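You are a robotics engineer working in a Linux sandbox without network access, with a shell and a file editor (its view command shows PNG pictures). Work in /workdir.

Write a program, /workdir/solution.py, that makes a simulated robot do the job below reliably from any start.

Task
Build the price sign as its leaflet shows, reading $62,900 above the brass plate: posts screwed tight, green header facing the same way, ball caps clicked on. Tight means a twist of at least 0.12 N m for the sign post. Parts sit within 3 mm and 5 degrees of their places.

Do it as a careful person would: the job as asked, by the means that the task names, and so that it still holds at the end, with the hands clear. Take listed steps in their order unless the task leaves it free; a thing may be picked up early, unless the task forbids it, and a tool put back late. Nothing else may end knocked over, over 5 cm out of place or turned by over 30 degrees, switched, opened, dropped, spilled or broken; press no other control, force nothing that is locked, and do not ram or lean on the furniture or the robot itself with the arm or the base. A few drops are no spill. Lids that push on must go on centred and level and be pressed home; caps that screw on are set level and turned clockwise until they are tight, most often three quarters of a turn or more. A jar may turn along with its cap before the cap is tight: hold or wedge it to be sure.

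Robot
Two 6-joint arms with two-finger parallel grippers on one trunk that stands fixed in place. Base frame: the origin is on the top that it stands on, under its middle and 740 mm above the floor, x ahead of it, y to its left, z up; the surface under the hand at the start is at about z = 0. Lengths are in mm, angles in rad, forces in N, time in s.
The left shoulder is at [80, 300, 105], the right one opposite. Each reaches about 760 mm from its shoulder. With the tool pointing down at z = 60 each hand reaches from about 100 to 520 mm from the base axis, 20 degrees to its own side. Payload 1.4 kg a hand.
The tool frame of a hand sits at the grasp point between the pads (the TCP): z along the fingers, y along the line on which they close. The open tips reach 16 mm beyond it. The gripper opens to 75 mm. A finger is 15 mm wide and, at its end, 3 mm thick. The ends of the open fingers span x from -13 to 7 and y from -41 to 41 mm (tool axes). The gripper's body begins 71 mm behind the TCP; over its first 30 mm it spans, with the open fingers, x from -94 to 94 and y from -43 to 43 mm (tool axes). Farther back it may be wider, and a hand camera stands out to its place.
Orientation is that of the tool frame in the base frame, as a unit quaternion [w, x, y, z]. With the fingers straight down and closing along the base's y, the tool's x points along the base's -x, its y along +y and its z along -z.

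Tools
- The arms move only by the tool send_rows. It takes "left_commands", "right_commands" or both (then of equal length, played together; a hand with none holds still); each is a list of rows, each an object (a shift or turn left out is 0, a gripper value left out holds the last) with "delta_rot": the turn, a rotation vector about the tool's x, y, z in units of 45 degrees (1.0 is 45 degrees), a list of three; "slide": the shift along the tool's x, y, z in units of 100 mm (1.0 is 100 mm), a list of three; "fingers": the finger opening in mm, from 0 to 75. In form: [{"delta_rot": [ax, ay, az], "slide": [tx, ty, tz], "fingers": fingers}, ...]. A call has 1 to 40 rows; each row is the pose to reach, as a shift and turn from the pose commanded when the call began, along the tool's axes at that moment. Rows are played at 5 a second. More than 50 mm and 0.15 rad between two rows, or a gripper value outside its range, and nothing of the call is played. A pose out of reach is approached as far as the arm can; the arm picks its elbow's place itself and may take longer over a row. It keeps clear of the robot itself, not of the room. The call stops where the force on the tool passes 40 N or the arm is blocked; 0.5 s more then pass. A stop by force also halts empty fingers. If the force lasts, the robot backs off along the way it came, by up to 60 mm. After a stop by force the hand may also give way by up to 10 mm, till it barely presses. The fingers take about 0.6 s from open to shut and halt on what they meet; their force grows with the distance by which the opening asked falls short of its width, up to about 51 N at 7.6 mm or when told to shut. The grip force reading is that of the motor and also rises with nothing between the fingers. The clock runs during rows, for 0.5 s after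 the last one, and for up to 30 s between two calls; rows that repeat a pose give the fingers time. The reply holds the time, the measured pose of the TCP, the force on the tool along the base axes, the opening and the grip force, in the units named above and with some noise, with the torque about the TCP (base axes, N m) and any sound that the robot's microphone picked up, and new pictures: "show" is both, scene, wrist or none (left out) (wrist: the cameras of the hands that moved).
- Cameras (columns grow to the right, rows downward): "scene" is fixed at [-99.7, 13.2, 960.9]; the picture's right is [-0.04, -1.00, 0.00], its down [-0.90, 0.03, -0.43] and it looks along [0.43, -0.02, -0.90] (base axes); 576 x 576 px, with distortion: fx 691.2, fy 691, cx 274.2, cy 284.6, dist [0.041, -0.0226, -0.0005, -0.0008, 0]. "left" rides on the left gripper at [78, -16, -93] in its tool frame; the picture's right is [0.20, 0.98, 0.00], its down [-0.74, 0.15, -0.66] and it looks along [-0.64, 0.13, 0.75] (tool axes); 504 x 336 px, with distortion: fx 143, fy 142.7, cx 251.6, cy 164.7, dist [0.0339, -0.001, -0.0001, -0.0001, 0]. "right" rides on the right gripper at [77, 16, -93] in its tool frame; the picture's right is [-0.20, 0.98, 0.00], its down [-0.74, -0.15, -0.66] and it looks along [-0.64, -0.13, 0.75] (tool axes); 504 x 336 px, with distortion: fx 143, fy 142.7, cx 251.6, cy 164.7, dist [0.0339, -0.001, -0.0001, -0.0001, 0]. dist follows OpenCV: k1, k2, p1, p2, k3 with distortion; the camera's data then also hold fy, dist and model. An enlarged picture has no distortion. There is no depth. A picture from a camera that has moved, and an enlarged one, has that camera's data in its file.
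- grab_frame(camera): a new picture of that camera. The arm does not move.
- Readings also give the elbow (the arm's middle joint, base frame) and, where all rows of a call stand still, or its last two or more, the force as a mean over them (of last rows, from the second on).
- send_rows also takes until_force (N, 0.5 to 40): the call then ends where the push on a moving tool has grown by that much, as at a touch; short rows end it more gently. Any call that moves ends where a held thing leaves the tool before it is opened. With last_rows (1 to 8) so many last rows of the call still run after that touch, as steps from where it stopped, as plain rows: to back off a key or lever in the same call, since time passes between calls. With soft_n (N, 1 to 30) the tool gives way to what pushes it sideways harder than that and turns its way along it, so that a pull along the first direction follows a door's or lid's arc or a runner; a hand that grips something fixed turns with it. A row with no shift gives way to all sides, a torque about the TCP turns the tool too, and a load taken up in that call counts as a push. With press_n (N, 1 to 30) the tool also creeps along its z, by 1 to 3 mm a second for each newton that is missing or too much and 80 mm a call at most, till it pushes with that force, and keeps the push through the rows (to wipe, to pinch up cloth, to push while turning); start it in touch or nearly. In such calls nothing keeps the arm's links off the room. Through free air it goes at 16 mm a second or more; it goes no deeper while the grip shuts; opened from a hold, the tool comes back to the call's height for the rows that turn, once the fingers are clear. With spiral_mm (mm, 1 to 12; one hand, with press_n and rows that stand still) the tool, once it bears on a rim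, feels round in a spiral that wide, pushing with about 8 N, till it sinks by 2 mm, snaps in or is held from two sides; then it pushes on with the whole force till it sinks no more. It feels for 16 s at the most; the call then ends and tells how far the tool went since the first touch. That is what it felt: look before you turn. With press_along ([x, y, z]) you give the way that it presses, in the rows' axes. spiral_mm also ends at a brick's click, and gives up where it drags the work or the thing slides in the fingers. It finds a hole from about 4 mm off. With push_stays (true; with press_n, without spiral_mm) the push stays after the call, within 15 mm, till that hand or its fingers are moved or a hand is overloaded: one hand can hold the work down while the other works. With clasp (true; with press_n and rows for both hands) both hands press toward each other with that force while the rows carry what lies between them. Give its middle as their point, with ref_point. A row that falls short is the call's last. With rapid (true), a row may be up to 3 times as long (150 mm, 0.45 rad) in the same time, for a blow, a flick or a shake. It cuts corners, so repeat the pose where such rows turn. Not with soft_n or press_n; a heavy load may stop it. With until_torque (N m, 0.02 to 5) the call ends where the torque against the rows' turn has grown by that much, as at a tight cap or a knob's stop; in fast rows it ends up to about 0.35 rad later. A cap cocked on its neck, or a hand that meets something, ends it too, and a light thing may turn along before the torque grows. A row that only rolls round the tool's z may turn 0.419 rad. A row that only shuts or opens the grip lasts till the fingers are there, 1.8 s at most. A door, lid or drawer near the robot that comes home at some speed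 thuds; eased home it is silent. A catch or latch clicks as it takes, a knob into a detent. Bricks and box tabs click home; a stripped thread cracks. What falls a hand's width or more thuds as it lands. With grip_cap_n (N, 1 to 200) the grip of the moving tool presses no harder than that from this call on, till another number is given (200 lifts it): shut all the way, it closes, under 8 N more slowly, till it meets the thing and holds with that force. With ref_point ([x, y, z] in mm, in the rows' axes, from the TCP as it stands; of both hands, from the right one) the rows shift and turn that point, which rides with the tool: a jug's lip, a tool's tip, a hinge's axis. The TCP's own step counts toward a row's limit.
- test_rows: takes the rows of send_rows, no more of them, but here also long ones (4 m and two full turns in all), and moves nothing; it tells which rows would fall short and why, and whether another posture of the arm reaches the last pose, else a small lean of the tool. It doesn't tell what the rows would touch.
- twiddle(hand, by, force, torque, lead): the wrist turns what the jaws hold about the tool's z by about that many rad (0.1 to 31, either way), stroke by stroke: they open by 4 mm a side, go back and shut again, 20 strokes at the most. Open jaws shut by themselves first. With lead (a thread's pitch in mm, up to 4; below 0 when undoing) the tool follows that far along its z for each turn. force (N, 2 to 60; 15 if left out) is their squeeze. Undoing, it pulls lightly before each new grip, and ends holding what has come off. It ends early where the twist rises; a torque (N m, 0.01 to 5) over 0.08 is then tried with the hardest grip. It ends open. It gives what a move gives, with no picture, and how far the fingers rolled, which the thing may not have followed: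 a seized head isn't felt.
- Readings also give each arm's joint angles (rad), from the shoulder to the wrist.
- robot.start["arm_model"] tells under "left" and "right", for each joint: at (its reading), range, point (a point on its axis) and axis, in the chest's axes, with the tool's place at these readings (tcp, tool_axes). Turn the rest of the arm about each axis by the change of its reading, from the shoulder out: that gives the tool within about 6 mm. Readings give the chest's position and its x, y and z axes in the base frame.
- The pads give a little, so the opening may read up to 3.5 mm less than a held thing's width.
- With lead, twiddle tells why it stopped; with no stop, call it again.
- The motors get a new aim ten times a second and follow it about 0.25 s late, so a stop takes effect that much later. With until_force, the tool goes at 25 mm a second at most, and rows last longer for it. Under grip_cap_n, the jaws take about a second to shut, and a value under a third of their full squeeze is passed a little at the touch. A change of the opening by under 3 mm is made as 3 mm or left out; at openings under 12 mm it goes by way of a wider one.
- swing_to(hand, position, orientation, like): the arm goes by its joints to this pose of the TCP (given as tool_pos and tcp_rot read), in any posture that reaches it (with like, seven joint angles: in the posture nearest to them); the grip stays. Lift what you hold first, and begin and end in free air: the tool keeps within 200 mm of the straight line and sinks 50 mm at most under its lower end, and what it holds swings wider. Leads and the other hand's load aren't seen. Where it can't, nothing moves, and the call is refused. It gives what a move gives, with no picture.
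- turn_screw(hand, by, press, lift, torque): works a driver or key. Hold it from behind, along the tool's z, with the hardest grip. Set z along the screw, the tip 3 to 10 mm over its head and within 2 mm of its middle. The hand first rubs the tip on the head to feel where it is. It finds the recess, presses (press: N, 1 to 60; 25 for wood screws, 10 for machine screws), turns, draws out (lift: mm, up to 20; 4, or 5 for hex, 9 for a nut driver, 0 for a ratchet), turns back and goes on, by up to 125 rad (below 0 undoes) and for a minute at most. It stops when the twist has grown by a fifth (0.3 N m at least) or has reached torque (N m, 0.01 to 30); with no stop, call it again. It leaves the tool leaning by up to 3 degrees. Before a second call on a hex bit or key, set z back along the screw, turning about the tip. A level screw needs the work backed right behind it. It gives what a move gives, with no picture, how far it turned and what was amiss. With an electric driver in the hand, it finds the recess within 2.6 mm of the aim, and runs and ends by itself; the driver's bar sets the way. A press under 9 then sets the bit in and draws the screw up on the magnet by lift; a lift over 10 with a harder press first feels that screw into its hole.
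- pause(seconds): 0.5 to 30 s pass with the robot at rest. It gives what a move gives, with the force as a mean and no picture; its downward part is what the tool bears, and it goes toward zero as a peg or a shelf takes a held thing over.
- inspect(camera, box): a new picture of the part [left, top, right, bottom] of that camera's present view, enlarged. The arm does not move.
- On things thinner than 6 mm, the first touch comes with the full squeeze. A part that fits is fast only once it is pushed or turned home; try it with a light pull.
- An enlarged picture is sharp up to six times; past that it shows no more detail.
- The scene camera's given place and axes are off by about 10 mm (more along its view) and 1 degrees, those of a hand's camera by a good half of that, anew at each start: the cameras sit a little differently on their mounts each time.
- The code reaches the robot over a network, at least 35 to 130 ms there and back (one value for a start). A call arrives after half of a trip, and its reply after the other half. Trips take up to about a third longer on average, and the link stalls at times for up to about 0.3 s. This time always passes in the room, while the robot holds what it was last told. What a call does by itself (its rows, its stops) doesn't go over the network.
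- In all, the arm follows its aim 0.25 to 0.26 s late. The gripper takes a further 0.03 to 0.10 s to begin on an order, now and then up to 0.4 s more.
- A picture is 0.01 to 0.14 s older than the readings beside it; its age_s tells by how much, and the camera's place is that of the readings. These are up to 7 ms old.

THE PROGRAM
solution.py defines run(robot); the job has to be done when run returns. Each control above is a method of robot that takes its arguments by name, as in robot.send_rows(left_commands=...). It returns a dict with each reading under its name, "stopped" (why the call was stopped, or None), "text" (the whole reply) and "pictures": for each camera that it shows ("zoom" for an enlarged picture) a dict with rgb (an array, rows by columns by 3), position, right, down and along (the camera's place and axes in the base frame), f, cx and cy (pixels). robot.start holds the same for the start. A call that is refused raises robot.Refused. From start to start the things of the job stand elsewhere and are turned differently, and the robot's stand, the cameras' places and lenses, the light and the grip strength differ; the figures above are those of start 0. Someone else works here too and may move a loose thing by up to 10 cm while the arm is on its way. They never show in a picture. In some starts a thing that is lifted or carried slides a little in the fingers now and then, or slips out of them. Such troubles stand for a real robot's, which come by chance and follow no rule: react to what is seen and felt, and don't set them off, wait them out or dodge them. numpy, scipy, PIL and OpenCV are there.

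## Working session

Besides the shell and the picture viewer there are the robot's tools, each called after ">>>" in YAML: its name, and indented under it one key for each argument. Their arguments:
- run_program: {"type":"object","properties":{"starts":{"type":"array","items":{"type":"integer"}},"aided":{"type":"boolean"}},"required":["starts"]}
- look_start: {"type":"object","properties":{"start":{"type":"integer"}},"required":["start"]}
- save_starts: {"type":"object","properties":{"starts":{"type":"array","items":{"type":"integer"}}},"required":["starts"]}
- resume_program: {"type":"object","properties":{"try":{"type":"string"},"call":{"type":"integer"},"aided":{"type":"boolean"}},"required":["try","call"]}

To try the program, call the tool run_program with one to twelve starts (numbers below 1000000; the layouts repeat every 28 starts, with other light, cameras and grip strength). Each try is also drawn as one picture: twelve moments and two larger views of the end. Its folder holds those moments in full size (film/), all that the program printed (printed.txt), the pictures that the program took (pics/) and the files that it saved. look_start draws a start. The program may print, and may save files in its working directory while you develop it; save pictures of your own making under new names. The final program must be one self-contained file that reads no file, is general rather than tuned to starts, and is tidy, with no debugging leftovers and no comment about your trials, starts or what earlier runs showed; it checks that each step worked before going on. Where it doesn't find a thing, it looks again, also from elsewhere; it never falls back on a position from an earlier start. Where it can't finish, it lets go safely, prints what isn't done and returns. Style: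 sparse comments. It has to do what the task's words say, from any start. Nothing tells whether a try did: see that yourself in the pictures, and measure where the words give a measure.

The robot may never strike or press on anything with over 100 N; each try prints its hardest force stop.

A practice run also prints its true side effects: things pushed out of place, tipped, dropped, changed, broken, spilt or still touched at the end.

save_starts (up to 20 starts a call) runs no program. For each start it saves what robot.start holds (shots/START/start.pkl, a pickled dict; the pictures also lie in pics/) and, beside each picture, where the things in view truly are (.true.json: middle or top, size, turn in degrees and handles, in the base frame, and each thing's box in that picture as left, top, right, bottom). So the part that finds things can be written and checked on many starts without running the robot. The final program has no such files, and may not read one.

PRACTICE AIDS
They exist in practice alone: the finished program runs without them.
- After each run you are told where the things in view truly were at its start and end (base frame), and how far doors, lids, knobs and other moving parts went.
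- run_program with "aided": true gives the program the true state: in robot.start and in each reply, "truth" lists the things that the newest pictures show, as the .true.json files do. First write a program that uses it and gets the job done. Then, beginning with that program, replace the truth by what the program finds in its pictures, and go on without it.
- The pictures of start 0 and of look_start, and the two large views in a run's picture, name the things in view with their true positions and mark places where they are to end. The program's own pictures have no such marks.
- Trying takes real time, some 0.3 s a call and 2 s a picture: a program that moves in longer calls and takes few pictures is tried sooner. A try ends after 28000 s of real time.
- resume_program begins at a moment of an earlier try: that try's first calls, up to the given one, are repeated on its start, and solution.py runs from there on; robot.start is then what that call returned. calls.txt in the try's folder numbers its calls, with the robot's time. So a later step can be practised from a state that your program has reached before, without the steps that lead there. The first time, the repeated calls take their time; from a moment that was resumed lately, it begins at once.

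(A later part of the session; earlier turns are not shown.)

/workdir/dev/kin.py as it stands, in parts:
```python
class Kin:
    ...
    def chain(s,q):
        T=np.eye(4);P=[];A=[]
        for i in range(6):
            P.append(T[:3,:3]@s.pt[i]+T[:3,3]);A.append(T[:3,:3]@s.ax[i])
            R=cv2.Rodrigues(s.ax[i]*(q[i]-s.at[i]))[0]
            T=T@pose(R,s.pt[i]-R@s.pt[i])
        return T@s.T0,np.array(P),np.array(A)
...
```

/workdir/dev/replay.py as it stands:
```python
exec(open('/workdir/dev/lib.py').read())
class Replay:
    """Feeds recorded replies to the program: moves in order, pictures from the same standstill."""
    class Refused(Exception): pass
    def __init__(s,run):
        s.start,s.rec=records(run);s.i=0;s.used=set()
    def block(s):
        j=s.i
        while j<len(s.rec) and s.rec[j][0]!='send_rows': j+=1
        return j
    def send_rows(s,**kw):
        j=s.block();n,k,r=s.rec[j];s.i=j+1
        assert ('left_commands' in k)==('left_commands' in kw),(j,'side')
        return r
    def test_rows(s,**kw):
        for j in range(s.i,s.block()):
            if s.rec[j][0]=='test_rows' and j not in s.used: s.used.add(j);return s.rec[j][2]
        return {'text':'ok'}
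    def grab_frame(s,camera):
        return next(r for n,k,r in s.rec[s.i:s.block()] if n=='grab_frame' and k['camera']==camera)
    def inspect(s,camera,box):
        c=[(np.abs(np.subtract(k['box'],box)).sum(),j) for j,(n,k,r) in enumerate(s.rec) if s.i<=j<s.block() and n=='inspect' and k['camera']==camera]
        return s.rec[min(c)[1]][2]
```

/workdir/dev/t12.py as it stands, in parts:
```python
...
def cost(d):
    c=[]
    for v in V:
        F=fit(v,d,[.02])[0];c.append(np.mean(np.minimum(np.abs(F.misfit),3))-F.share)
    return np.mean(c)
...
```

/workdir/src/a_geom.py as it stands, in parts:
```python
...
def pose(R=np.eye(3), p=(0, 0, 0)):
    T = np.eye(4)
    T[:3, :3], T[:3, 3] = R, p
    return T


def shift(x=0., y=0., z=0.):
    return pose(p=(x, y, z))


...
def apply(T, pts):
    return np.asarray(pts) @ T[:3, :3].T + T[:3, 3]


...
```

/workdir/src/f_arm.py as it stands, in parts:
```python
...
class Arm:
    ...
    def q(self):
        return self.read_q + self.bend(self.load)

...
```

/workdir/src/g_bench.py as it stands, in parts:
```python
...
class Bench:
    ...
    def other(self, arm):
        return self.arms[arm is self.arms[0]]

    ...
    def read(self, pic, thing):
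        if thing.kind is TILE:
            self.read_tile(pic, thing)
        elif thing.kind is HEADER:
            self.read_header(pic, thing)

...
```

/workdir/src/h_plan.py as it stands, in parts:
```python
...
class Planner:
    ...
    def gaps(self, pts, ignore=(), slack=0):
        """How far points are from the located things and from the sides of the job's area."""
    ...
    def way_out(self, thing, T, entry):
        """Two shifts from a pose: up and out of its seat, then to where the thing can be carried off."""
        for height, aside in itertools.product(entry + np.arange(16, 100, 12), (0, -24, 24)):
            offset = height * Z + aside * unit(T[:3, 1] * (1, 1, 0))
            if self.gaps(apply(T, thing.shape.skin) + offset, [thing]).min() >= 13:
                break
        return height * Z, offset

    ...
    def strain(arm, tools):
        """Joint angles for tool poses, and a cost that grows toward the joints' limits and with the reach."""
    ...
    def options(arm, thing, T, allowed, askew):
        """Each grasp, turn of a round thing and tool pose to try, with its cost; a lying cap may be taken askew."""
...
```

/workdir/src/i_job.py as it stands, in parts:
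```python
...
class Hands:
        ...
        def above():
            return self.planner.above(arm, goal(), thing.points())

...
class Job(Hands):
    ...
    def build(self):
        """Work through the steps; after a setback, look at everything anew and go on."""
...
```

```bash
cd /workdir; sed -n 331,650p src/i_job.py
```

```text
            raise Trouble(f"the {thing.name} could not be read")

    def bring(self, thing, site, fit):
        """Take a thing to a site, setting it down and taking it anew on the way where the arm needs that."""
        bench, transfer = self.bench, Transfer(self.planner, thing)
        trusted, sign = thing.parent not in bench.arms, thing.sign or thing.former_sign
        for _ in range(30):
            if held := thing.parent in bench.arms:
                starts = {(thing.parent, thing.grasp): 0}
                plan = transfer.onward(site, starts, trusted) or transfer.onward(site, starts)
            else:
                self.identify(thing, sign)
                holds = self.planner.pickups(thing)
                plan, trusted = transfer.onward(site, prices(holds)), True
            if plan is None:
                break
            (arm, k), stop, hold = plan
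            self.park(bench.other(arm))
            if not self.attainable(arm, hold, *([] if held else [holds[arm, k]])):
                continue
            if not held:
                self.pick(thing, arm, k, holds[arm, k])
                continue
            self.put(arm, stop, hold, fit if stop is site else self.lower)
            if stop is site:
                return
        raise Trouble(f"no way was found to bring the {thing.name} to its place")

    def return_to(self, thing):
        """Bring the fingers round a part that is in its place, as upright as may be; returns the arm."""
        place = thing, thing.pose, 0, thing.site.grasps, True
        holds = self.planner.holds(*place) or self.planner.holds(*place, SLACK)
        for arm, k in sorted(holds, key=lambda key: holds[key].cost + 20 * thing.kind.grasps[key[1]].pose[2, 2]):
            self.park(self.bench.other(arm))
            if self.attainable(arm, holds[arm, k]):
                self.surround(thing, arm, k, holds[arm, k])
                return arm
        raise Trouble(f"the {thing.name} is out of reach")

    def back_off(self):
        """Note what has left the fingers and lift the hands clear."""
        reply = self.bench.robot.pause(seconds=1)
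        for arm in self.bench.arms:
            arm.take(reply)
            if arm.lost_hold():
                log("DROPPED", arm.held.name)  #dbg
                arm.held.lose()
                arm.held = None
            if arm.pose[2, 3] < 150:
                arm.follow([arm.q, self.planner.raised(arm, arm.q, 35)])

    def let_go(self, arm):
        """Set down what a hand holds: upright on a free place or, failing that, as it hangs in the fingers."""
        thing = arm.held
        self.park(self.bench.other(arm))
        with contextlib.suppress(Trouble):
            plan = Transfer(self.planner, thing).aside((arm, thing.grasp))
            if plan and self.attainable(arm, plan[2]):
                return self.put(arm, *plan[1:], self.lower)
        self.back_off()
        if arm.held:
            with contextlib.suppress(Trouble):
                self.travel(arm, self.planner.clearing(arm))
            for _ in range(5):
                height = thing.points()[:, 2].min()
                if height < 0 or arm.move(shift(z=-min(height + 4, 80)) @ arm.pose, 4, until_force=6)["stopped"]:
                    break
            thing.attach(self.bench.belief, thing.pose, on_table(3, 5))
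            arm.held = None
            self.leave(thing, arm)
            thing.lose()


def squeezed(rel, grasp):
    """A part's pose in the tool once the pads have centred it and laid it along themselves."""
    wanted = inv(grasp.pose)
    off = untwist(rel @ inv(wanted))
    return twist(off * [1, 0, 1, 0, 1, 0]) @ wanted


# ---------------------------------------------------------------- the job

TWIST = 0.2

Step = namedtuple("Step", "name parts sign site fit fasten", defaults=[None])


class Job(Hands):
    def __init__(self, robot):
        super().__init__(robot)
        self.steps, self.done, self.front_known = list(self.leaflet()), {}, False

    def leaflet(self):
        """The steps in the leaflet's order."""
        bench, plinth = self.bench, self.bench.plinth
        ends, shoulder = (("left", -STUD_X), ("right", STUD_X)), POST_FOOT + POST_SHOULDER
        for k, sign in enumerate(PRICE):
            yield Step(f"tile {k + 1}", bench.tiles, sign, Site(plinth, plinth_slot(k), PLINTH_TOP - SLOT_FLOOR, FROM_THE_HEAD), self.lower)
        for name, x in ends:
            yield Step(f"{name} post", bench.posts, None, Site(plinth, shift(x, 0, POST_FOOT), 11.5, [0]), self.start_thread, self.tighten)
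        yield Step("header", [bench.header], HEADING, Site(plinth, shift(z=shoulder), 24), self.lower)
        for name, x in ends:
            yield Step(f"{name} cap", bench.caps, None, Site(plinth, shift(x, 0, shoulder + BAR), 12), self.push_on, self.click)

    def roll_range(self, arm, gap, sense):
        """How far the hand can roll one way without meeting anything."""
        angles = sense * np.arange(0.12, 4.2, 0.12)
        q = arm.inverse(np.array([arm.pose @ turn(Z, angle) for angle in angles]))
        free = (arm.margin(q) > 0.05) & (self.planner.room(arm, q, gap, self.bench.posts, slack=SLACK) > 0)
        return arm.rollable(angles[:np.argmin(np.r_[free, False])])

    def spin_on(self, arm):
        """A quick stroke with a light grip, which slips before the thread can suffer."""
        arm.grip(0, grip_cap_n=12)
        before = arm.read_q[5]  #dbg
        arm.roll(self.roll_range(arm, 20, 1), 0.3, until_torque=0.1)
        log("  SPIN", round(arm.read_q[5] - before, 2))  #dbg

    def meets_torque(self, arm):
        """A short, slow stroke with the grip as it is; tells whether the twist rose."""
        before = arm.read_q[5]  #dbg
        stopped = arm.roll(min(0.5, self.roll_range(arm, 20, 1)), 0.04, until_torque=TWIST)["stopped"]
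        log("  STROKE", round(arm.read_q[5] - before, 2), bool(stopped), round(yaw_of(self.bench.plinth.pose) / DEG, 1))  #dbg
        return "torque" in (stopped or "")

    def start_thread(self, landing):
        seated = self.lower(landing, slack=8.5)
        if seated:
            self.spin_on(landing.arm)
        return seated

    def tighten(self, post):
        """Turn a post stroke by stroke until two slow strokes with the hardest grip meet the torque."""
        site, plinth = post.site, self.bench.plinth
        post.attach(plinth, site.rel @ shift(z=3), SCREWED * [1, 1, 3, 1, 1, 1])
        arm = self.return_to(post)
        for _ in range(24):
            arm.roll(self.roll_range(arm, 32, -1), 0.38, fingers=32)
            plinth.loosen(on_table(1, 0.3))
            post.loosen(doubts(0, 0, 1.5, 0, 0, 0))
            self.look(arm, [post], np.r_[post.points(), apply(post.pose, 45 * np.array([X, Y, -X, -Y]))])
            axis = plinth.pose @ site.rel @ shift(z=70) @ DOWN
            self.go(arm, axis @ turn(Z, yaw_of(inv(axis) @ arm.pose)), hold=1)
            self.close_on(post, arm)
            log("  POSTZ", (post.rel - site.rel)[2, 3].round(2))  #dbg
            if self.meets_torque(arm) and self.meets_torque(arm):
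                break
            self.spin_on(arm)
            arm.grip(32)
        else:
            raise Trouble("the post did not get tight")
        plinth.loosen(on_table(1, 0.5))
        self.leave(post, arm)

    @staticmethod
    def press_home(arm, cap):
        for force in (11, 16, 21, 26):
            if not arm.snapped:
                arm.press(cap.pose[:3, 3], force)

    def push_on(self, landing):
        landing.descend(6, depth=-9)
        seated = landing.sinks_to(8) or landing.feel(8, self.planner.dice)
        if seated:
            self.press_home(landing.arm, landing.thing)
        return seated or landing.arm.snapped

    def click(self, cap):
        """Press a cap home with a fresh, straight grip, unless it was heard to snap on."""
        for attempt in range(3):
            if any(arm.snapped for arm in self.bench.arms):
                return
            if attempt == 2:
                raise Trouble("the cap did not click")
            arm = self.return_to(cap)
            self.close_on(cap, arm)
            self.press_home(arm, cap)
            cap.loosen(doubts(0, 0, 3, 0, 0, 0))
            self.bench.plinth.loosen(on_table(1, 0.3))
            self.leave(cap, arm)

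    def make_room(self, cap):
        """Move a cap aside early if the growing sign would shut it in."""
        planner = self.planner

        def costs():
            return prices(planner.pickups(cap))

        now = costs()
        planner.foreseen = [(step.parts[0].shape, step.site.anchor.pose @ step.site.rel) for step in self.steps[:-2]]
        shut_in = now and min(costs().values(), default=np.inf) > min(now.values()) + 4
        site = min((step.site for step in self.steps[-2:]), key=lambda site: norm((site.anchor.pose @ site.rel - cap.pose)[:3, 3]))
        plan = shut_in and Transfer(planner, cap).onward(site, now, direct=False)
        planner.foreseen = []
        if plan:
            self.bring(cap, plan[1], self.lower)

    def choose(self, step):
        free = [part for part in step.parts
                if part.located and (part.sign or part.former_sign) == step.sign and part not in self.done.values()]
        if not free:
            raise Trouble("the part was not found")
        place = (step.site.anchor.pose @ step.site.rel)[:3, 3]
        return min(free, key=lambda part: (part.parent not in self.bench.arms, norm(part.pose[:3, 3] - place)))

    def perform(self, step):
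        part = self.choose(step)
        if part.site is not step.site:
            self.bring(part, step.site, step.fit)
        if step.fasten:
            step.fasten(part)
        log("  FINAL", untwist(inv(step.site.rel) @ part.rel).round(2))  #dbg
        self.confirm(part)
        self.done[step.name] = part

    def confirm(self, part):
        """Check that a part sits in its place; one that was missed there is first looked for from elsewhere."""
        pts = apply(part.pose, part.shape.centre + part.shape.radius / 4 * np.array([X, -X, Z, -Z]))
        for arm in self.arms_for(pts):
            if not part.seen:
                log("  MISSED", part.name)  #dbg
                part.loosen(doubts(0.5, 0.5, 3, 1, 1, 1))
                pic = self.view(arm, [], pts, Z, self.bench.things)
                part.seen = pic and not self.look(arm, [part], part.points())[1]
        if not part.seen:
            part.lose()
            raise Trouble(f"the {part.name} is not in its place")
        if (part.rel - part.site.rel)[2, 3] > 5:
            part.site = None
            raise Trouble(f"the {part.name} is not fully home")

    def review(self):
        """With the hands clear, look over all that is built."""
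        bench = self.bench
        for arm in bench.arms:
            self.park(arm)
        parts = list(self.done.values())
        shares = bench.check([bench.zoom(bench.scene, np.vstack([part.points() for part in parts]))], [bench.plinth], parts)
        for name, part in list(self.done.items()):
            part.seen = shares.get(part, 1) > SEEN
            del self.done[name]
            self.confirm(part)
            self.done[name] = part

    def prepare(self):
        """Find the things, and learn what is still unknown about their faces."""
        bench = self.bench
        self.survey()
        if not (bench.plinth.located and bench.rack.located):
            raise Trouble("the plinth and the rack were not both found")
        for arm in bench.arms:
            self.calibrate(arm)
        if not self.front_known:
            self.find_plate()
            self.front_known = True
        for left in (True, False):
            self.read([tile for tile in bench.tiles if tile.parent is bench.rack and (tile.rel[0, 3] < 0) == left])
        for thing in (*bench.tiles, bench.header):
            if thing.parent is bench.belief and not thing.former_sign:
                self.read([thing])
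        log("SIGNS", [tile.sign for tile in bench.tiles], bench.header.sign)  #dbg
        for cap in bench.caps:
            if cap.parent is bench.belief and not self.done:
                self.make_room(cap)

    def undone(self):
        return [step for step in self.steps if step.name not in self.done]

    def build(self):
        """Work through the steps; after a setback, look at everything anew and go on."""
        setbacks = Counter()
        self.wake()
        while setbacks[len(self.done)] < 8:
            try:
                self.back_off()
                if setbacks[len(self.done)] > 1:
                    self.empty_hands()
                self.prepare()
                for step in self.undone():
                    log("STEP", step.name)  #dbg
                    self.perform(step)
                return self.review()
            except (Trouble, self.bench.robot.Refused) as trouble:
                log("TROUBLE", trouble)  #dbg
                print(f"Setback with {len(self.done)} steps done: {trouble}")
                setbacks[len(self.done)] += 1

    def empty_hands(self):
        for arm in self.bench.arms:
            if arm.held:
                self.let_go(arm)

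    def finish(self):
        """Leave the hands empty and clear."""
        self.back_off()
        self.empty_hands()
        for arm in self.bench.arms:
            with contextlib.suppress(Trouble):
                self.park(arm)


def run(robot):
    robot = Recorder(robot)  #dbg
    job = Job(robot)
    for stage in (job.build, job.finish):
        try:
            stage()
        except Exception as error:
            traceback.print_exc()  #dbg
            print(f"Broke off: {error!r}")
    undone = [step.name for step in job.undone()]
    print("Not done: " + ", ".join(undone) if undone else "The sign is built.")
```

```bash
cd /workdir; grep -nE "TROUBLE|STEP|PICK|PUT|BARRED|way" runs/027_start180/log.txt | cut -c1-260 | head -60; cat dev/dbg.py; cat dev/st.py
```

```text
139:  way 14 1 relays; 7 worked out
148:BARRED [array([ 1.44,  0.73,  1.28,  0.63,  1.39, -0.3 ]), array([ 1.44,  0.72,  1.23,  0.69,  1.39, -0.3 ]), array([ 1.44,  0.72,  1.23,  0.69,  1.39, -0.3 ]), array([ 1.44,  0.71,  1.17,  0.76,  1.39, -0.3 ])]
157:BARRED [array([ 1.47,  0.72,  1.31,  0.59,  1.54, -0.03]), array([ 1.47,  0.7 ,  1.27,  0.65,  1.54, -0.03]), array([ 1.47,  0.7 ,  1.27,  0.65,  1.54, -0.03]), array([ 1.47,  0.69,  1.21,  0.71,  1.54, -0.03])]
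166:BARRED [array([ 1.4 ,  0.86,  1.03,  0.92,  1.14, -0.88]), array([ 1.4 ,  0.86,  0.97,  0.98,  1.14, -0.88]), array([ 1.4 ,  0.86,  0.97,  0.98,  1.14, -0.88]), array([ 1.4 ,  0.86,  0.89,  1.06,  1.14, -0.88])]
175:BARRED [array([ 1.39,  0.97,  0.83,  1.13,  1.08, -1.14]), array([ 1.39,  0.97,  0.75,  1.2 ,  1.08, -1.14]), array([ 1.39,  0.97,  0.75,  1.2 ,  1.08, -1.14]), array([ 1.39,  1.  ,  0.64,  1.29,  1.08, -1.14])]
176:  way 25 1 relays; 3 worked out
185:BARRED [array([ 1.31,  0.86,  1.1 ,  0.89,  0.82, -1.15]), array([ 1.31,  0.85,  1.05,  0.94,  0.82, -1.15]), array([ 1.31,  0.85,  1.05,  0.94,  0.82, -1.15]), array([ 1.31,  0.85,  0.99,  1.02,  0.82, -1.16])]
186:  way 25 1 relays; 1 worked out
195:BARRED [array([1.32, 0.95, 0.92, 1.19, 1.31, 1.89]), array([1.32, 0.95, 0.86, 1.25, 1.31, 1.89]), array([1.32, 0.95, 0.86, 1.25, 1.31, 1.89]), array([1.32, 0.95, 0.78, 1.32, 1.31, 1.89])]


import pickle, time, traceback
np.set_printoptions(precision=2, suppress=True, linewidth=200)
_LOG = []
_N = [0]


_JOB, _REC, _TR = [], [], [0]
_init = Hands.__init__
def _keep(self, robot):
    _init(self, robot); _JOB.append(self)
Hands.__init__ = _keep


def dump(name):
    J = _JOB[-1]; b = J.bench
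    nm = lambda p: None if p is None else 'w' if p is b.belief else ('a', b.arms.index(p)) if p in b.arms else ('t', b.things.index(p))
    S = dict(start=b.robot.start, state=b.belief.state(), sides=b.sides, i=_REC and _REC[-1].n, truth=_REC and _REC[-1].truth,
             done={k: b.things.index(v) for k, v in J.done.items()},
             frames=[(nm(t.parent), t.pivot, t.rest, t.sign, t.former_sign, t.former_place, t.grasp) for t in b.things],
             arms=[(a.read, a.read_q, a.load, a.gap, a.angles, a.barred, a.held and b.things.index(a.held)) for a in b.arms])
    pickle.dump(S, open(name, "wb"))


def log(*a):
    if a and a[0] == "TROUBLE":
        _TR[0] += 1; a = (*a, "#%d" % _TR[0])
        dump("st%d.pkl" % _TR[0])
    with open("log.txt", "a") as f:
        print(*a, file=f)


def snap(pictures, things, bench):
    for pic in pictures:
        im = (255 * (np.clip(pic.rgb, 0, 255) / 255) ** .7).astype('u1')[..., ::-1].copy()
        C = inv(pic.pose)
        for t in things:
            T = C @ t.pose
            for m, p, _, o in t.shape.contours(inv(T)[:3, 3], 2.):
                q = apply(T, p); q = q[q[:, 2] > 5]
                u = pic.project(q).round().astype(int)
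                u = u[(u >= 0).all(1) & (u[:, 0] < im.shape[1]) & (u[:, 1] < im.shape[0])]; im[u[:, 1], u[:, 0]] = (255, 255, 0)
        cv2.putText(im, str(_N[0]), (3, 16), 0, .55, (0, 255, 255), 2)
        cv2.imwrite("s%03d.jpg" % _N[0], im, [cv2.IMWRITE_JPEG_QUALITY, 92]); log("  snap", _N[0], pic.camera.name); _N[0] += 1


class Recorder:
    def __init__(self, robot):
        self.robot, self.start, self.Refused, self.n = robot, robot.start, robot.Refused, 0
        self.truth = None; _REC.append(self)
        self.file = open("rec.pkl", "wb"); pickle.dump(robot.start, self.file)

    def __getattr__(self, name):
        def call(**kw):
            self.n += 1
            try:
                r = getattr(self.robot, name)(**kw)
            except self.robot.Refused as e:
                pickle.dump((name, kw, str(e)), self.file); log("REFUSED", name, e); raise
            pickle.dump((name, kw, r), self.file); self.file.flush(); self.truth = r.get("truth") or self.truth
            if name not in ("inspect", "grab_frame"):
                text = r["text"]
                extra = [l for l in text.split("\n") if not l.startswith(("left_", "right_", "clock", "chest"))]
                log("   #%d" % self.n, name, " ".join(extra)[:400])
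            return r
        return call
exec(open('/workdir/dev/lib.py').read())
class Stub:
    class Refused(Exception): pass
    def __init__(s,start): s.start=start
    def test_rows(s,**k): return {'text':'ok'}
def load(name):
    S=pickle.load(open(f'/workdir/runs/{name}.pkl' if '/' in name else f'/workdir/v/st_{name}.pkl','rb'));J=Job(Stub(S['start']));b=J.bench;k=len(b.belief.x)-len(S['state'][0]);b.belief.restore((np.pad(S['state'][0],(0,k)),np.pad(S['state'][1],(0,k))));b.sides=S['sides']
    for t,(p,t.pivot,t.rest,t.sign,t.former_sign,t.former_place,t.grasp) in zip(b.things,S['frames']):
        t.parent=None if p is None else b.belief if p=='w' else (b.arms if p[0]=='a' else b.things)[p[1]]
    for a,v in zip(b.arms,S['arms']):
        a.read,a.read_q,a.load,a.gap,a.angles,a.barred,h=v;a.cache=None;a.held=h and b.things[h];a.aim=a.read
        for s,f in a.fingers.items(): f.attach(a,shift(y=s*a.gap/2),0)
    J.done={k:b.things[v] for k,v in S['done'].items()}
    return J,b,J.planner,S
```

```bash
cd /workdir; cat dev/fake.py; cat dev/d1.py; cat dev/r2.py
```

```text
exec(open('/workdir/dev/lib.py').read())
import traceback
class Fake:
    class Refused(Exception): pass
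    def __init__(s,n):
        s.start=pickle.load(open(f'/workdir/shots/{n}/start.pkl','rb'));s.r={k:v for k,v in s.start.items() if k.startswith(('left_','right_'))}
        s.T={a:readpose(s.start,a) for a in('left','right')};s.ch={a:Chain(s.start,a) for a in s.T};s.t=0;s.hard=0;s.width=0
    def pause(s,**k): return dict(s.r,stopped=None,text='',pictures={},clock=s.t)
    def test_rows(s,**k): return {'text':'ok'}
    def send_rows(s,**k):
        a='left' if 'left_commands' in k else 'right';rows=k[a+'_commands'];assert 1<=len(rows)<=40,len(rows)
        P=np.eye(4)
        for r in rows:
            D=pose(rot(np.array(r['delta_rot'])*np.pi/4),np.array(r['slide'])*100)
            v=rotvec(inv(P)@D);pure=norm(D[:3,3])<1e-9 and norm(v[:2])<1e-9
            assert norm(D[:3,3]-P[:3,3])<50 and norm(v)<(0.419 if pure else 0.15),(D,P,v);P=D
            q=s.ch[a].inverse(s.T[a]@D);assert s.ch[a].margin(q)>-0.05 or k.get("until_force",0)>20,('limit',q)
        s.T[a]=s.T[a]@D;s.t+=len(rows)/5+.6;st=None
        if 'fingers' in r: s.r[a+'_finger_gap']=max(r['fingers'],s.width)if r['fingers']==0 else r['fingers']
        if k.get('until_torque',0)>.15:
            s.hard+=1
            if s.hard%6 in(5,0): st='torque'
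        s.r[a+'_tool_pos']=s.T[a][:3,3];s.r[a+'_tcp_rot']=np.roll(Rotation.from_matrix(s.T[a][:3,:3]).as_quat(),1);s.r[a+'_joint angles']=np.insert(q,2,0)
        return dict(s.r,stopped=st,text='',pictures={},clock=s.t)
Landing.sinks_to=lambda s,slack:s.descend(6)<slack
def _home(arm,cap): arm.snapped=arm.pose[2,2]<-.55
Job.press_home=staticmethod(_home)
def place(b,n):
    tr=truth(n);g=lambda nm:[t for t in tr if t['name']==nm]
    F=lambda t:flat(*t['centre'][:2],t['yaw']*DEG)
    b.plinth.attach(b.belief,F(g('sign plinth')[0]),0);b.header.attach(b.belief,F(g('sign header')[0]),0)
    d=g('dollar tile')[0];b.rack.attach(b.belief,F(d)@shift(26),0)
    for t,o in zip(b.posts,g('sign post')): t.attach(b.belief,F(o),0)
    for t,o in zip(b.caps,g('ball cap')):
        T=turn(Z,CAPYAW(o))@CAP.rests[0][0];T=shift(*(np.r_[o['centre'][:2],0]-apply(T,CAP.shape.centre)*[1,1,0]))@T;t.attach(b.belief,T,0)
    h=g('sign header')[0];yaw=h['yaw']*DEG;yaw=yaw if np.sin(yaw)<0 else yaw+np.pi
    b.leaflet.attach(b.belief,flat(*h['centre'][:2],yaw)@shift(100,85),0)
    for t,c in zip(b.tiles,'095$2036'): t.sign=None;t.true=c
    assert all(t.located for t in b.things),[t.name for t in b.things if not t.located]
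def simulate(n,seed=0):
    global CAPYAW
    rng=np.random.default_rng(n+100*seed);CAPYAW=lambda o:rng.uniform(0,6.3) if seed else (o['yaw']+180)*DEG
    R=Fake(n);J=Job(R);b=J.bench;place(b,n);ev=[]
    b.shoot=lambda c,r=None:c.lens;b.zoom=lambda c,*a,**k:c.lens;b.observe=lambda pics,things,*a,**k:{t:1 for t in things};b.search=b.forget_moved=lambda p:None
    b.read=lambda p,t:setattr(t,'sign',getattr(t,'true',HEADING))
    b.widen()
    truey=b.plinth.pose[:3,1].copy()
    if b.plinth.pose[1,0]>0: b.plinth.redefine(turn(Z,np.pi))
    b.shows_plate=lambda p:b.plinth.pose[:3,1]@truey>0
    pick=J.surround
    def p2(t,arm,k,h): R.width=t.kind.grasps[k].width;ev.append(f'{t.name[0]}{arm.name[0].upper()}{k}') if t.parent is not b.plinth else 0;pick(t,arm,k,h)
    J.surround=p2
    t0=time.time()
    try: J.build()
    except Exception as e: print(n,'EXC',repr(e)[:200],traceback.format_exc().split('\n')[-5:-3] if not isinstance(e,Trouble) else '')
    print(n,' '.join(ev),'sim',round(R.t),'cpu',round(time.time()-t0),flush=True)
    return J
if __name__=='__main__':
    for n in eval(sys.argv[1]): simulate(n,int(sys.argv[2]) if len(sys.argv)>2 else 0)
DROPS = {"tile": .6, "post": .7, "cap": .7, "header": 1.}
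LAST = 11


class Dropper:
    """Practice only: lets the held thing go in the middle of a carry."""
    def __init__(self, robot):
        self.robot, self.start, self.Refused, self.armed = robot, robot.start, robot.Refused, None

    def __getattr__(self, name):
        return getattr(self.robot, name)

    def send_rows(self, **kw):
        key = "left_commands" if "left_commands" in kw else "right_commands"
        if not self.armed:
            return self.robot.send_rows(**kw)
        n, width = self.armed
        rows = [dict(r) for r in kw[key]]
        n = min(n, len(rows) - 2)
        self.armed = None
        for r in rows[n:]:
            r["fingers"] = width + 14
        self.robot.send_rows(**{key: rows[:n + 3]})
        reply = dict(self.robot.send_rows(**{key: [{"fingers": 0}] * 3}))
        reply["stopped"] = "forced drop"
        return reply


def run(robot):
    robot = Dropper(Recorder(robot))
    job = Job(robot)
    dice = np.random.default_rng(int(abs(robot.start["left_tool_pos"][2]) * 10))
    travel, dropped = job.travel, set()

    def travel2(arm, goal, *a, **k):
        t = arm.held
        if t and id(t) not in dropped:
            dropped.add(id(t))
            if dice.uniform() < DROPS[t.name]:
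                robot.armed = int(dice.integers(1, 7)), arm.gap
        return travel(arm, goal, *a, **k)

    examine = job.examine

    def examine2(t):
        n0 = _N[0]
        examine(t)
        tr = [x for x in _REC[-1].truth or [] if t.name in x["name"]]
        if t.located and tr:
            c = apply(t.pose, t.shape.centre)
            x = min(tr, key=lambda x: norm(c - x["centre"]))
            log("EXAMINED", t.name, c.round(), "off", (c - x["centre"]).round(), "tilt", round(np.arccos(t.pose[2, 2]) / DEG), x["tilt"], t.sign, "snaps", n0, _N[0])
        else:
            log("EXAMINED", t.name, "located" if t.located else "rejected", "snaps", n0, _N[0])

    job.examine = examine2
    job.wake()
    job.prepare()
    job.travel = travel2
    calibrate = job.calibrate
    job.calibrate = lambda arm: None
    for step in job.steps[:LAST]:
        log("STEP", step.name)
        for attempt in range(4):
            try:
                if attempt:
                    job.back_off()
                    if attempt > 1:
                        job.empty_hands()
                    job.prepare()
                job.perform(step)
                print(step.name, "ok", attempt) if attempt else None
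                break
            except (Trouble, robot.Refused) as trouble:
                log("TROUBLE", trouble)
                if "forced" not in str(trouble):
                    print(" ", str(trouble)[:70])
            except Exception:
                traceback.print_exc()
                break
        else:
            print(step.name, "FAILED")
            log("FAILED")
            if "tile" not in step.name:
                break
        job.back_off()
        job.empty_hands()
    job.finish()
exec(open('/workdir/dev/st.py').read())
J,b,P,S=load(sys.argv[1]);t=J.choose(next(s for s in J.steps if s.name==sys.argv[2]));T=t.pose;out=P.way_out(t,T,0)
print([(x['centre'],x['tilt']) for x in S['truth'] if t.name in x['name']])
for arm in b.arms:
    o=list(P.options(arm,t,T,range(len(t.kind.grasps)),True));ks,spins,tools,cost,gaps,held=map(np.array,zip(*o))
    stages=[shift(*x)@tools for x in(0*Z,0*Z,*out)];q,s=P.strain(arm,np.stack([*stages,P.above(arm,tools,apply(T,t.shape.pts))],1));ok=np.isfinite(s.max(1))
    print(arm.name,len(o),ok.sum())
    if ok.any():
        room=P.room(arm,q[ok,1:].reshape(-1,6),gaps[ok].repeat(4),[t],b.other(arm).rest,25).reshape(-1,4)
        for r in np.argsort(-np.minimum(room[:,0]-1,room[:,1:].min(1)-5))[:5]:
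            c,rad=arm.balls(q[ok][r,1],gaps[ok][r]);g=np.minimum(P.gaps(c,[t],25),c[:,2])-rad;j=g.argmin()
            print(' ',ks[ok][r],room[r].round(1),'tool z',tools[ok][r][:3,2].round(2),'y',tools[ok][r][:3,1].round(2),'ball',j,c[j].round(),rad[j])
```

```bash
cd /workdir; grep -nE "TROUBLE|STEP|PICK|PUT|BARRED|way" runs/024_start124/log.txt | cut -c1-200 | head -14; sed -n 139,200p runs/027_start180/log.txt | cut -c1-220; cat runs/027_start180/printed.txt | tail; ls runs/027_start180/*.pkl; ls runs/027_start180/film | head -3
```

```text
158:BARRED [array([ 1.42,  0.79,  1.18,  0.74,  1.25, -0.58]), array([ 1.42,  0.78,  1.13,  0.8 ,  1.25, -0.58]), array([ 1.42,  0.78,  1.13,  0.8 ,  1.25, -0.58]), array([ 1.42,  0.77,  1.07,  0.87, 
167:BARRED [array([ 1.46,  0.54,  1.73,  0.08,  1.53, -0.03]), array([ 1.46,  0.52,  1.7 ,  0.14,  1.53, -0.03]), array([ 1.46,  0.52,  1.7 ,  0.14,  1.53, -0.03]), array([ 1.46,  0.49,  1.65,  0.21, 
177:PICK cap None right 21 [115.7 200.4  10.4]
225:PUT cap right [ 270.  -240.    10.4]
267:STEP tile 1
280:PICK tile $ left 1 [389.2  31.8   5. ]
314:PUT tile left [300.   0.   0.]
368:PICK tile $ right 0 [300.3   0.3   0. ]
401:PUT tile right [ 227.9 -127.6   12.5]
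442:STEP tile 2
452:PICK tile 6 right 0 [ 394.8 -176.3    5. ]
487:PUT tile right [212.6 -84.   12.5]
531:STEP tile 3
541:PICK tile 2 right 6 [390.3 -20.2   5.1]
  way 14 1 relays; 7 worked out
   #46 test_rows every row is in reach
   #47 test_rows every row is in reach
   #48 test_rows every row is in reach
   #49 test_rows every row is in reach
   #50 test_rows right hand would fall short: row 19, 20 (row 19: the arm would meet the robot's body; short by 7.0 mm and 0.017 rad; no clear posture reaches the last pose from here)
   #51 test_rows right hand would fall short: row 19, 20 (row 19: the arm would meet the robot's body; short by 4.0 mm and 0.017 rad; no clear posture reaches the last pose from here)
   #52 test_rows right hand would fall short: row 19, 20 (row 19: the arm would meet the robot's body; short by 4.0 mm and 0.017 rad; no clear posture reaches the last pose from here)
   #53 test_rows right hand would fall short: row 20 (row 20: the arm would meet the robot's body; short by 23.0 mm and 0.07 rad; no clear posture reaches the last pose from here)
BARRED [array([ 1.44,  0.73,  1.28,  0.63,  1.39, -0.3 ]), array([ 1.44,  0.72,  1.23,  0.69,  1.39, -0.3 ]), array([ 1.44,  0.72,  1.23,  0.69,  1.39, -0.3 ]), array([ 1.44,  0.71,  1.17,  0.76,  1.39, -0.3 ])]
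   #54 test_rows every row is in reach
   #55 test_rows every row is in reach
   #56 test_rows every row is in reach
   #57 test_rows every row is in reach
   #58 test_rows right hand would fall short: row 19, 20 (row 19: the arm would meet the robot's body; short by 7.0 mm and 0.017 rad; no clear posture reaches the last pose from here)
   #59 test_rows right hand would fall short: row 20 (row 20: the arm would meet the robot's body; short by 26.0 mm and 0.07 rad; no clear posture reaches the last pose from here)
   #60 test_rows right hand would fall short: row 20 (row 20: the arm would meet the robot's body; short by 26.0 mm and 0.07 rad; no clear posture reaches the last pose from here)
   #61 test_rows right hand would fall short: row 20 (row 20: the arm would meet the robot's body; short by 23.0 mm and 0.07 rad; no clear posture reaches the last pose from here)
BARRED [array([ 1.47,  0.72,  1.31,  0.59,  1.54, -0.03]), array([ 1.47,  0.7 ,  1.27,  0.65,  1.54, -0.03]), array([ 1.47,  0.7 ,  1.27,  0.65,  1.54, -0.03]), array([ 1.47,  0.69,  1.21,  0.71,  1.54, -0.03])]
   #62 test_rows every row is in reach
   #63 test_rows every row is in reach
   #64 test_rows every row is in reach
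   #65 test_rows every row is in reach
   #66 test_rows right hand would fall short: row 20 (row 20: the arm would meet the robot's body; short by 25.0 mm and 0.105 rad; no clear posture reaches the last pose from here)
   #67 test_rows right hand would fall short: row 20 (row 20: the arm would meet the robot's body; short by 21.0 mm and 0.087 rad; no clear posture reaches the last pose from here)
   #68 test_rows right hand would fall short: row 20 (row 20: the arm would meet the robot's body; short by 21.0 mm and 0.087 rad; no clear posture reaches the last pose from here)
   #69 test_rows right hand would fall short: row 20 (row 20: the arm would meet the robot's body; short by 16.0 mm and 0.07 rad; no clear posture reaches the last pose from here)
BARRED [array([ 1.4 ,  0.86,  1.03,  0.92,  1.14, -0.88]), array([ 1.4 ,  0.86,  0.97,  0.98,  1.14, -0.88]), array([ 1.4 ,  0.86,  0.97,  0.98,  1.14, -0.88]), array([ 1.4 ,  0.86,  0.89,  1.06,  1.14, -0.88])]
   #70 test_rows every row is in reach
   #71 test_rows every row is in reach
   #72 test_rows every row is in reach
   #73 test_rows every row is in reach
   #74 test_rows right hand would fall short: row 20 (row 20: the arm would meet the robot's body; short by 18.0 mm and 0.087 rad; no clear posture reaches the last pose from here)
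   #75 test_rows right hand would fall short: row 20 (row 20: the arm would meet the robot's body; short by 13.0 mm and 0.07 rad; no clear posture reaches the last pose from here)
   #76 test_rows right hand would fall short: row 20 (row 20: the arm would meet the robot's body; short by 13.0 mm and 0.07 rad; no clear posture reaches the last pose from here)
   #77 test_rows right hand would fall short: row 20 (row 20: the arm would meet the robot's body; short by 9.0 mm and 0.035 rad; no clear posture reaches the last pose from here)
BARRED [array([ 1.39,  0.97,  0.83,  1.13,  1.08, -1.14]), array([ 1.39,  0.97,  0.75,  1.2 ,  1.08, -1.14]), array([ 1.39,  0.97,  0.75,  1.2 ,  1.08, -1.14]), array([ 1.39,  1.  ,  0.64,  1.29,  1.08, -1.14])]
  way 25 1 relays; 3 worked out
   #78 test_rows every row is in reach
   #79 test_rows every row is in reach
   #80 test_rows every row is in reach
   #81 test_rows every row is in reach
   #82 test_rows right hand would fall short: row 20 (row 20: the arm would meet the robot's body; short by 7.0 mm and 0.035 rad; no clear posture reaches the last pose from here; it does with the tool turned by [0.0, 0.
   #83 test_rows right hand would fall short: row 20 (row 20: the arm would meet the robot's body; short by 10.0 mm and 0.052 rad; no clear posture reaches the last pose from here)
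   #84 test_rows right hand would fall short: row 20 (row 20: the arm would meet the robot's body; short by 10.0 mm and 0.052 rad; no clear posture reaches the last pose from here)
   #85 test_rows right hand would fall short: row 20 (row 20: the arm would meet the robot's body; short by 10.0 mm and 0.052 rad; no clear posture reaches the last pose from here)
BARRED [array([ 1.31,  0.86,  1.1 ,  0.89,  0.82, -1.15]), array([ 1.31,  0.85,  1.05,  0.94,  0.82, -1.15]), array([ 1.31,  0.85,  1.05,  0.94,  0.82, -1.15]), array([ 1.31,  0.85,  0.99,  1.02,  0.82, -1.16])]
  way 25 1 relays; 1 worked out
   #86 test_rows every row is in reach
   #87 test_rows every row is in reach
   #88 test_rows every row is in reach
   #89 test_rows every row is in reach
   #90 test_rows right hand would fall short: row 20 (row 20: the arm would meet the other arm; short by 10.0 mm and 0.035 rad; no clear posture reaches the last pose from here; it does with the tool turned by [-0.052, 0
   #91 test_rows right hand would fall short: row 20 (row 20: the arm would meet the other arm; short by 5.0 mm and 0.017 rad; no clear posture reaches the last pose from here)
   #92 test_rows right hand would fall short: row 20 (row 20: the arm would meet the other arm; short by 5.0 mm and 0.017 rad; no clear posture reaches the last pose from here)
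   #93 test_rows right hand would fall short: row 20 (row 20: the arm would meet the other arm; short by 6.0 mm and 0.017 rad; no clear posture reaches the last pose from here)
BARRED [array([1.32, 0.95, 0.92, 1.19, 1.31, 1.89]), array([1.32, 0.95, 0.86, 1.25, 1.31, 1.89]), array([1.32, 0.95, 0.86, 1.25, 1.31, 1.89]), array([1.32, 0.95, 0.78, 1.32, 1.31, 1.89])]
    ~~~~~~~~~~~^^
  File "solution.py", line 2382, in prepare
    self.make_room(cap)
    ~~~~~~~~~~~~~~^^^^^
  File "solution.py", line 2314, in make_room
    self.bring(cap, plan[1], self.lower)
    ~~~~~~~~~~^^^^^^^^^^^^^^^^^^^^^^^^^^
  File "solution.py", line 2145, in bring
    raise Trouble(f"no way was found to bring the {thing.name} to its place")
<run_path>.Trouble: no way was found to bring the cap to its place
runs/027_start180/rec.pkl
00_0s.png
01_10s.png
02_16s.png
```

```bash
cd /workdir; ls dev; cat dev/lib.py; head -30 dev/rp.py 2>/dev/null; grep -l "rec.pkl" dev/*.py
```

```text
arm.pkl
base.py
c1.py
c2.py
c3.py
d1.py
d10.py
d11.py
d2.py
d3.py
d4.py
d5.py
d6.py
d7.py
d8.py
d9.py
dbg.py
ed.py
ev.py
f2.py
f3.py
f4.py
f5.py
f6.py
f7.py
f8.py
fake.py
fing.pkl
g1.py
h1.py
h2.py
h3.py
h4.py
h5.py
ins.py
k1.py
k2.py
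kin.py
lib.py
mv.py
ok.py
p1.py
p2.py
p3.py
pv.py
pv2.py
pv3.py
pvall.sh
q1.py
q2.py
q3.py
q4.py
q5.py
q6.py
q7.py
r1.py
r2.py
replay.py
rp.py
s1.py
skip.py
sl.py
sn.py
st.py
stop.py
t1.py
t10.py
t11.py
t12.py
t13.py
t14.py
t15.py
t16.py
t17.py
t18.py
t19.py
t2.py
t20.py
t21.py
t22.py
t23.py
t24.py
t25.py
t26.py
t27.py
t28.py
t29.py
t3.py
t30.py
t31.py
t32.py
t4.py
t5.py
t6.py
t7.py
t8.py
t9.py
tr.py
tt.py
import pickle,json,sys,glob,time
for f in sorted(glob.glob('/workdir/src/[a-y]_*.py')): exec(compile(open(f).read(),f,'exec'))
np.set_printoptions(precision=2,suppress=True,linewidth=170)
VERBOSE=False
def log(*a):
    if VERBOSE: print(*a)
def snap(*a,**k): pass
def draw(pic,things,scale=1,gamma=.7):
    im=(255*(np.clip(pic.rgb,0,255)/255)**gamma).astype('u1')[...,::-1].copy()
    im=cv2.resize(im,None,fx=scale,fy=scale,interpolation=cv2.INTER_CUBIC)
    C=inv(pic.pose)
    for t in things:
        T=C@t.pose
        for m,p,_,o in t.shape.contours(inv(T)[:3,3],1.5):
            q=apply(T,p);q=q[q[:,2]>5]
            u=((pic.project(q)+.5)*scale-.5).round().astype(int)
            u=u[(u>=0).all(1)&(u[:,0]<im.shape[1])&(u[:,1]<im.shape[0])];im[u[:,1],u[:,0]]=(255,255,0)
    return im
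def grid(ims,cols,path='/workdir/v/a.png'):
    h=max(i.shape[0] for i in ims);w=max(i.shape[1] for i in ims);rows=-(-len(ims)//cols)
    W=np.zeros((h*rows,w*min(cols,len(ims)),3),'u1')
    for k,i in enumerate(ims): W[k//cols*h:k//cols*h+i.shape[0],k%cols*w:k%cols*w+i.shape[1]]=i
    cv2.imwrite(path,W)
def truth(s):
    out=[]
    for c in ('scene','left','right'):
        for t in json.load(open(f'/workdir/shots/{s}/pics/000_{c}.true.json'))['things']:
            if not any(t['name']==o['name'] and t['centre']==o['centre'] for o in out): out.append(t)
    return out
def records(run):
    f=open(glob.glob(f'/workdir/runs/{run.rstrip("/")}{"" if run.endswith("/") else "*"}/rec.pkl')[0],'rb');st=pickle.load(f);out=[]
    while True:
        try: out.append(pickle.load(f))
        except EOFError: return st,out
def readpose(r,side): return pose(Rotation.from_quat(np.roll(r[side+'_tcp_rot'],-1)).as_matrix(),r[side+'_tool_pos'])
# replay a run through the present program: rp.py RUN [lines]
exec(open('/workdir/dev/replay.py').read())
import traceback
run=sys.argv[1];R=Replay(run);OUT=[];SN=[]
def log(*a): OUT.append(f'{R.i} '+' '.join(str(x) for x in a))
def snap(pics,things,b):
    for p in pics: SN.append(draw(p,things));log('  snap',len(SN)-1,p.camera.name)
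J=Job(R)
stop=int(sys.argv[2]) if len(sys.argv)>2 else 10**9
sr=R.send_rows
def send(**k):
    if R.i>stop: raise KeyboardInterrupt
    return sr(**k)
R.send_rows=send
try: J.build()
except BaseException as e: log('END',repr(e))
open('/tmp/rp.txt','w').write('\n'.join(OUT));pickle.dump(SN,open('/tmp/rp.pkl','wb'))
dev/d9.py
dev/dbg.py
dev/lib.py
dev/sl.py
dev/stop.py
```

View /workdir/runs/027_start180/film/02_16s.png

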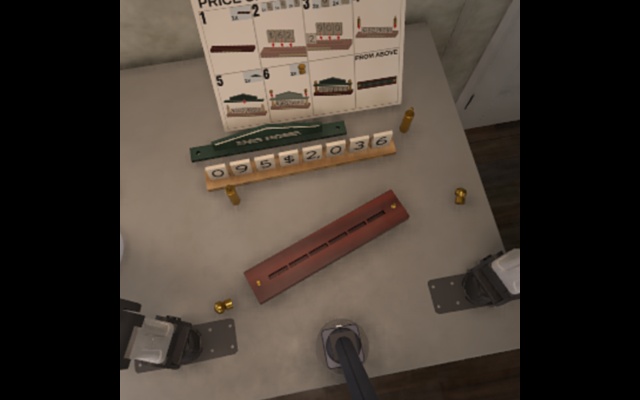

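```bash
cd /workdir; cat dev/replay.py; cat > dev/e1.py <<'E'
exec(open('/workdir/dev/replay.py').read())
R=Replay('027_start180');J=Job(R);b=J.bench;P=J.planner
class Stop(BaseException): pass
def mr(cap): raise Stop
J.make_room=mr
try: J.build()
except Stop: pass
print(R.i)
for t in b.caps: print(t.pose[:3,3].round(),t.pose[:3,2].round(2))
t=min(b.caps,key=lambda c:-c.pose[1,3]);T=t.pose;out=P.way_out(t,T,0)
for arm in b.arms:
    o=list(P.options(arm,t,T,range(len(t.kind.grasps)),True));ks,spins,tools,cost,gaps,held=map(np.array,zip(*o))
    stages=[shift(*x)@tools for x in(0*Z,0*Z,*out)];q,s=P.strain(arm,np.stack([*stages,P.above(arm,tools,apply(T,t.shape.pts))],1));ok=np.isfinite(s.max(1))
    print(arm.name,len(o),ok.sum(),np.isfinite(s[:,0]).sum(),arm.chain.limits)
    if ok.any():
        room=P.room(arm,q[ok,1:].reshape(-1,6),gaps[ok].repeat(4),[t],b.other(arm).rest,25).reshape(-1,4)
        for r in np.argsort(-np.minimum(room[:,0]-1,room[:,1:].min(1)-5))[:40]:
            print(' ',ks[ok][r],room[r].round(1),'tool z',tools[ok][r][:3,2].round(2),'x',tools[ok][r][:3,0].round(2),q[ok][r,1].round(2),(cost[ok][r]+s[ok][r].max()).round(1))
E
export OMP_NUM_THREADS=1 OPENBLAS_NUM_THREADS=1; python3 dev/e1.py
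```

```text
exec(open('/workdir/dev/lib.py').read())
class Replay:
    """Feeds recorded replies to the program: moves in order, pictures from the same standstill."""
    class Refused(Exception): pass
    def __init__(s,run):
        s.start,s.rec=records(run);s.i=0;s.used=set()
    def block(s):
        j=s.i
        while j<len(s.rec) and s.rec[j][0]!='send_rows': j+=1
        return j
    def send_rows(s,**kw):
        j=s.block();n,k,r=s.rec[j];s.i=j+1
        assert ('left_commands' in k)==('left_commands' in kw),(j,'side')
        return r
    def test_rows(s,**kw):
        for j in range(s.i,s.block()):
            if s.rec[j][0]=='test_rows' and j not in s.used: s.used.add(j);return s.rec[j][2]
        return {'text':'ok'}
    def grab_frame(s,camera):
        return next(r for n,k,r in s.rec[s.i:s.block()] if n=='grab_frame' and k['camera']==camera)
    def inspect(s,camera,box):
        c=[(np.abs(np.subtract(k['box'],box)).sum(),j) for j,(n,k,r) in enumerate(s.rec) if s.i<=j<s.block() and n=='inspect' and k['camera']==camera]
        return s.rec[min(c)[1]][2]Traceback (most recent call last):
  File "/workdir/dev/e1.py", line 6, in <module>
    try: J.build()
         ~~~~~~~^^
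  File "/workdir/src/i_job.py", line 605, in build
    self.back_off()
    ~~~~~~~~~~~~~^^
  File "/workdir/src/i_job.py", line 372, in back_off
    reply = self.bench.robot.pause(seconds=1)
            ^^^^^^^^^^^^^^^^^^^^^^
AttributeError: 'Replay' object has no attribute 'pause'
```

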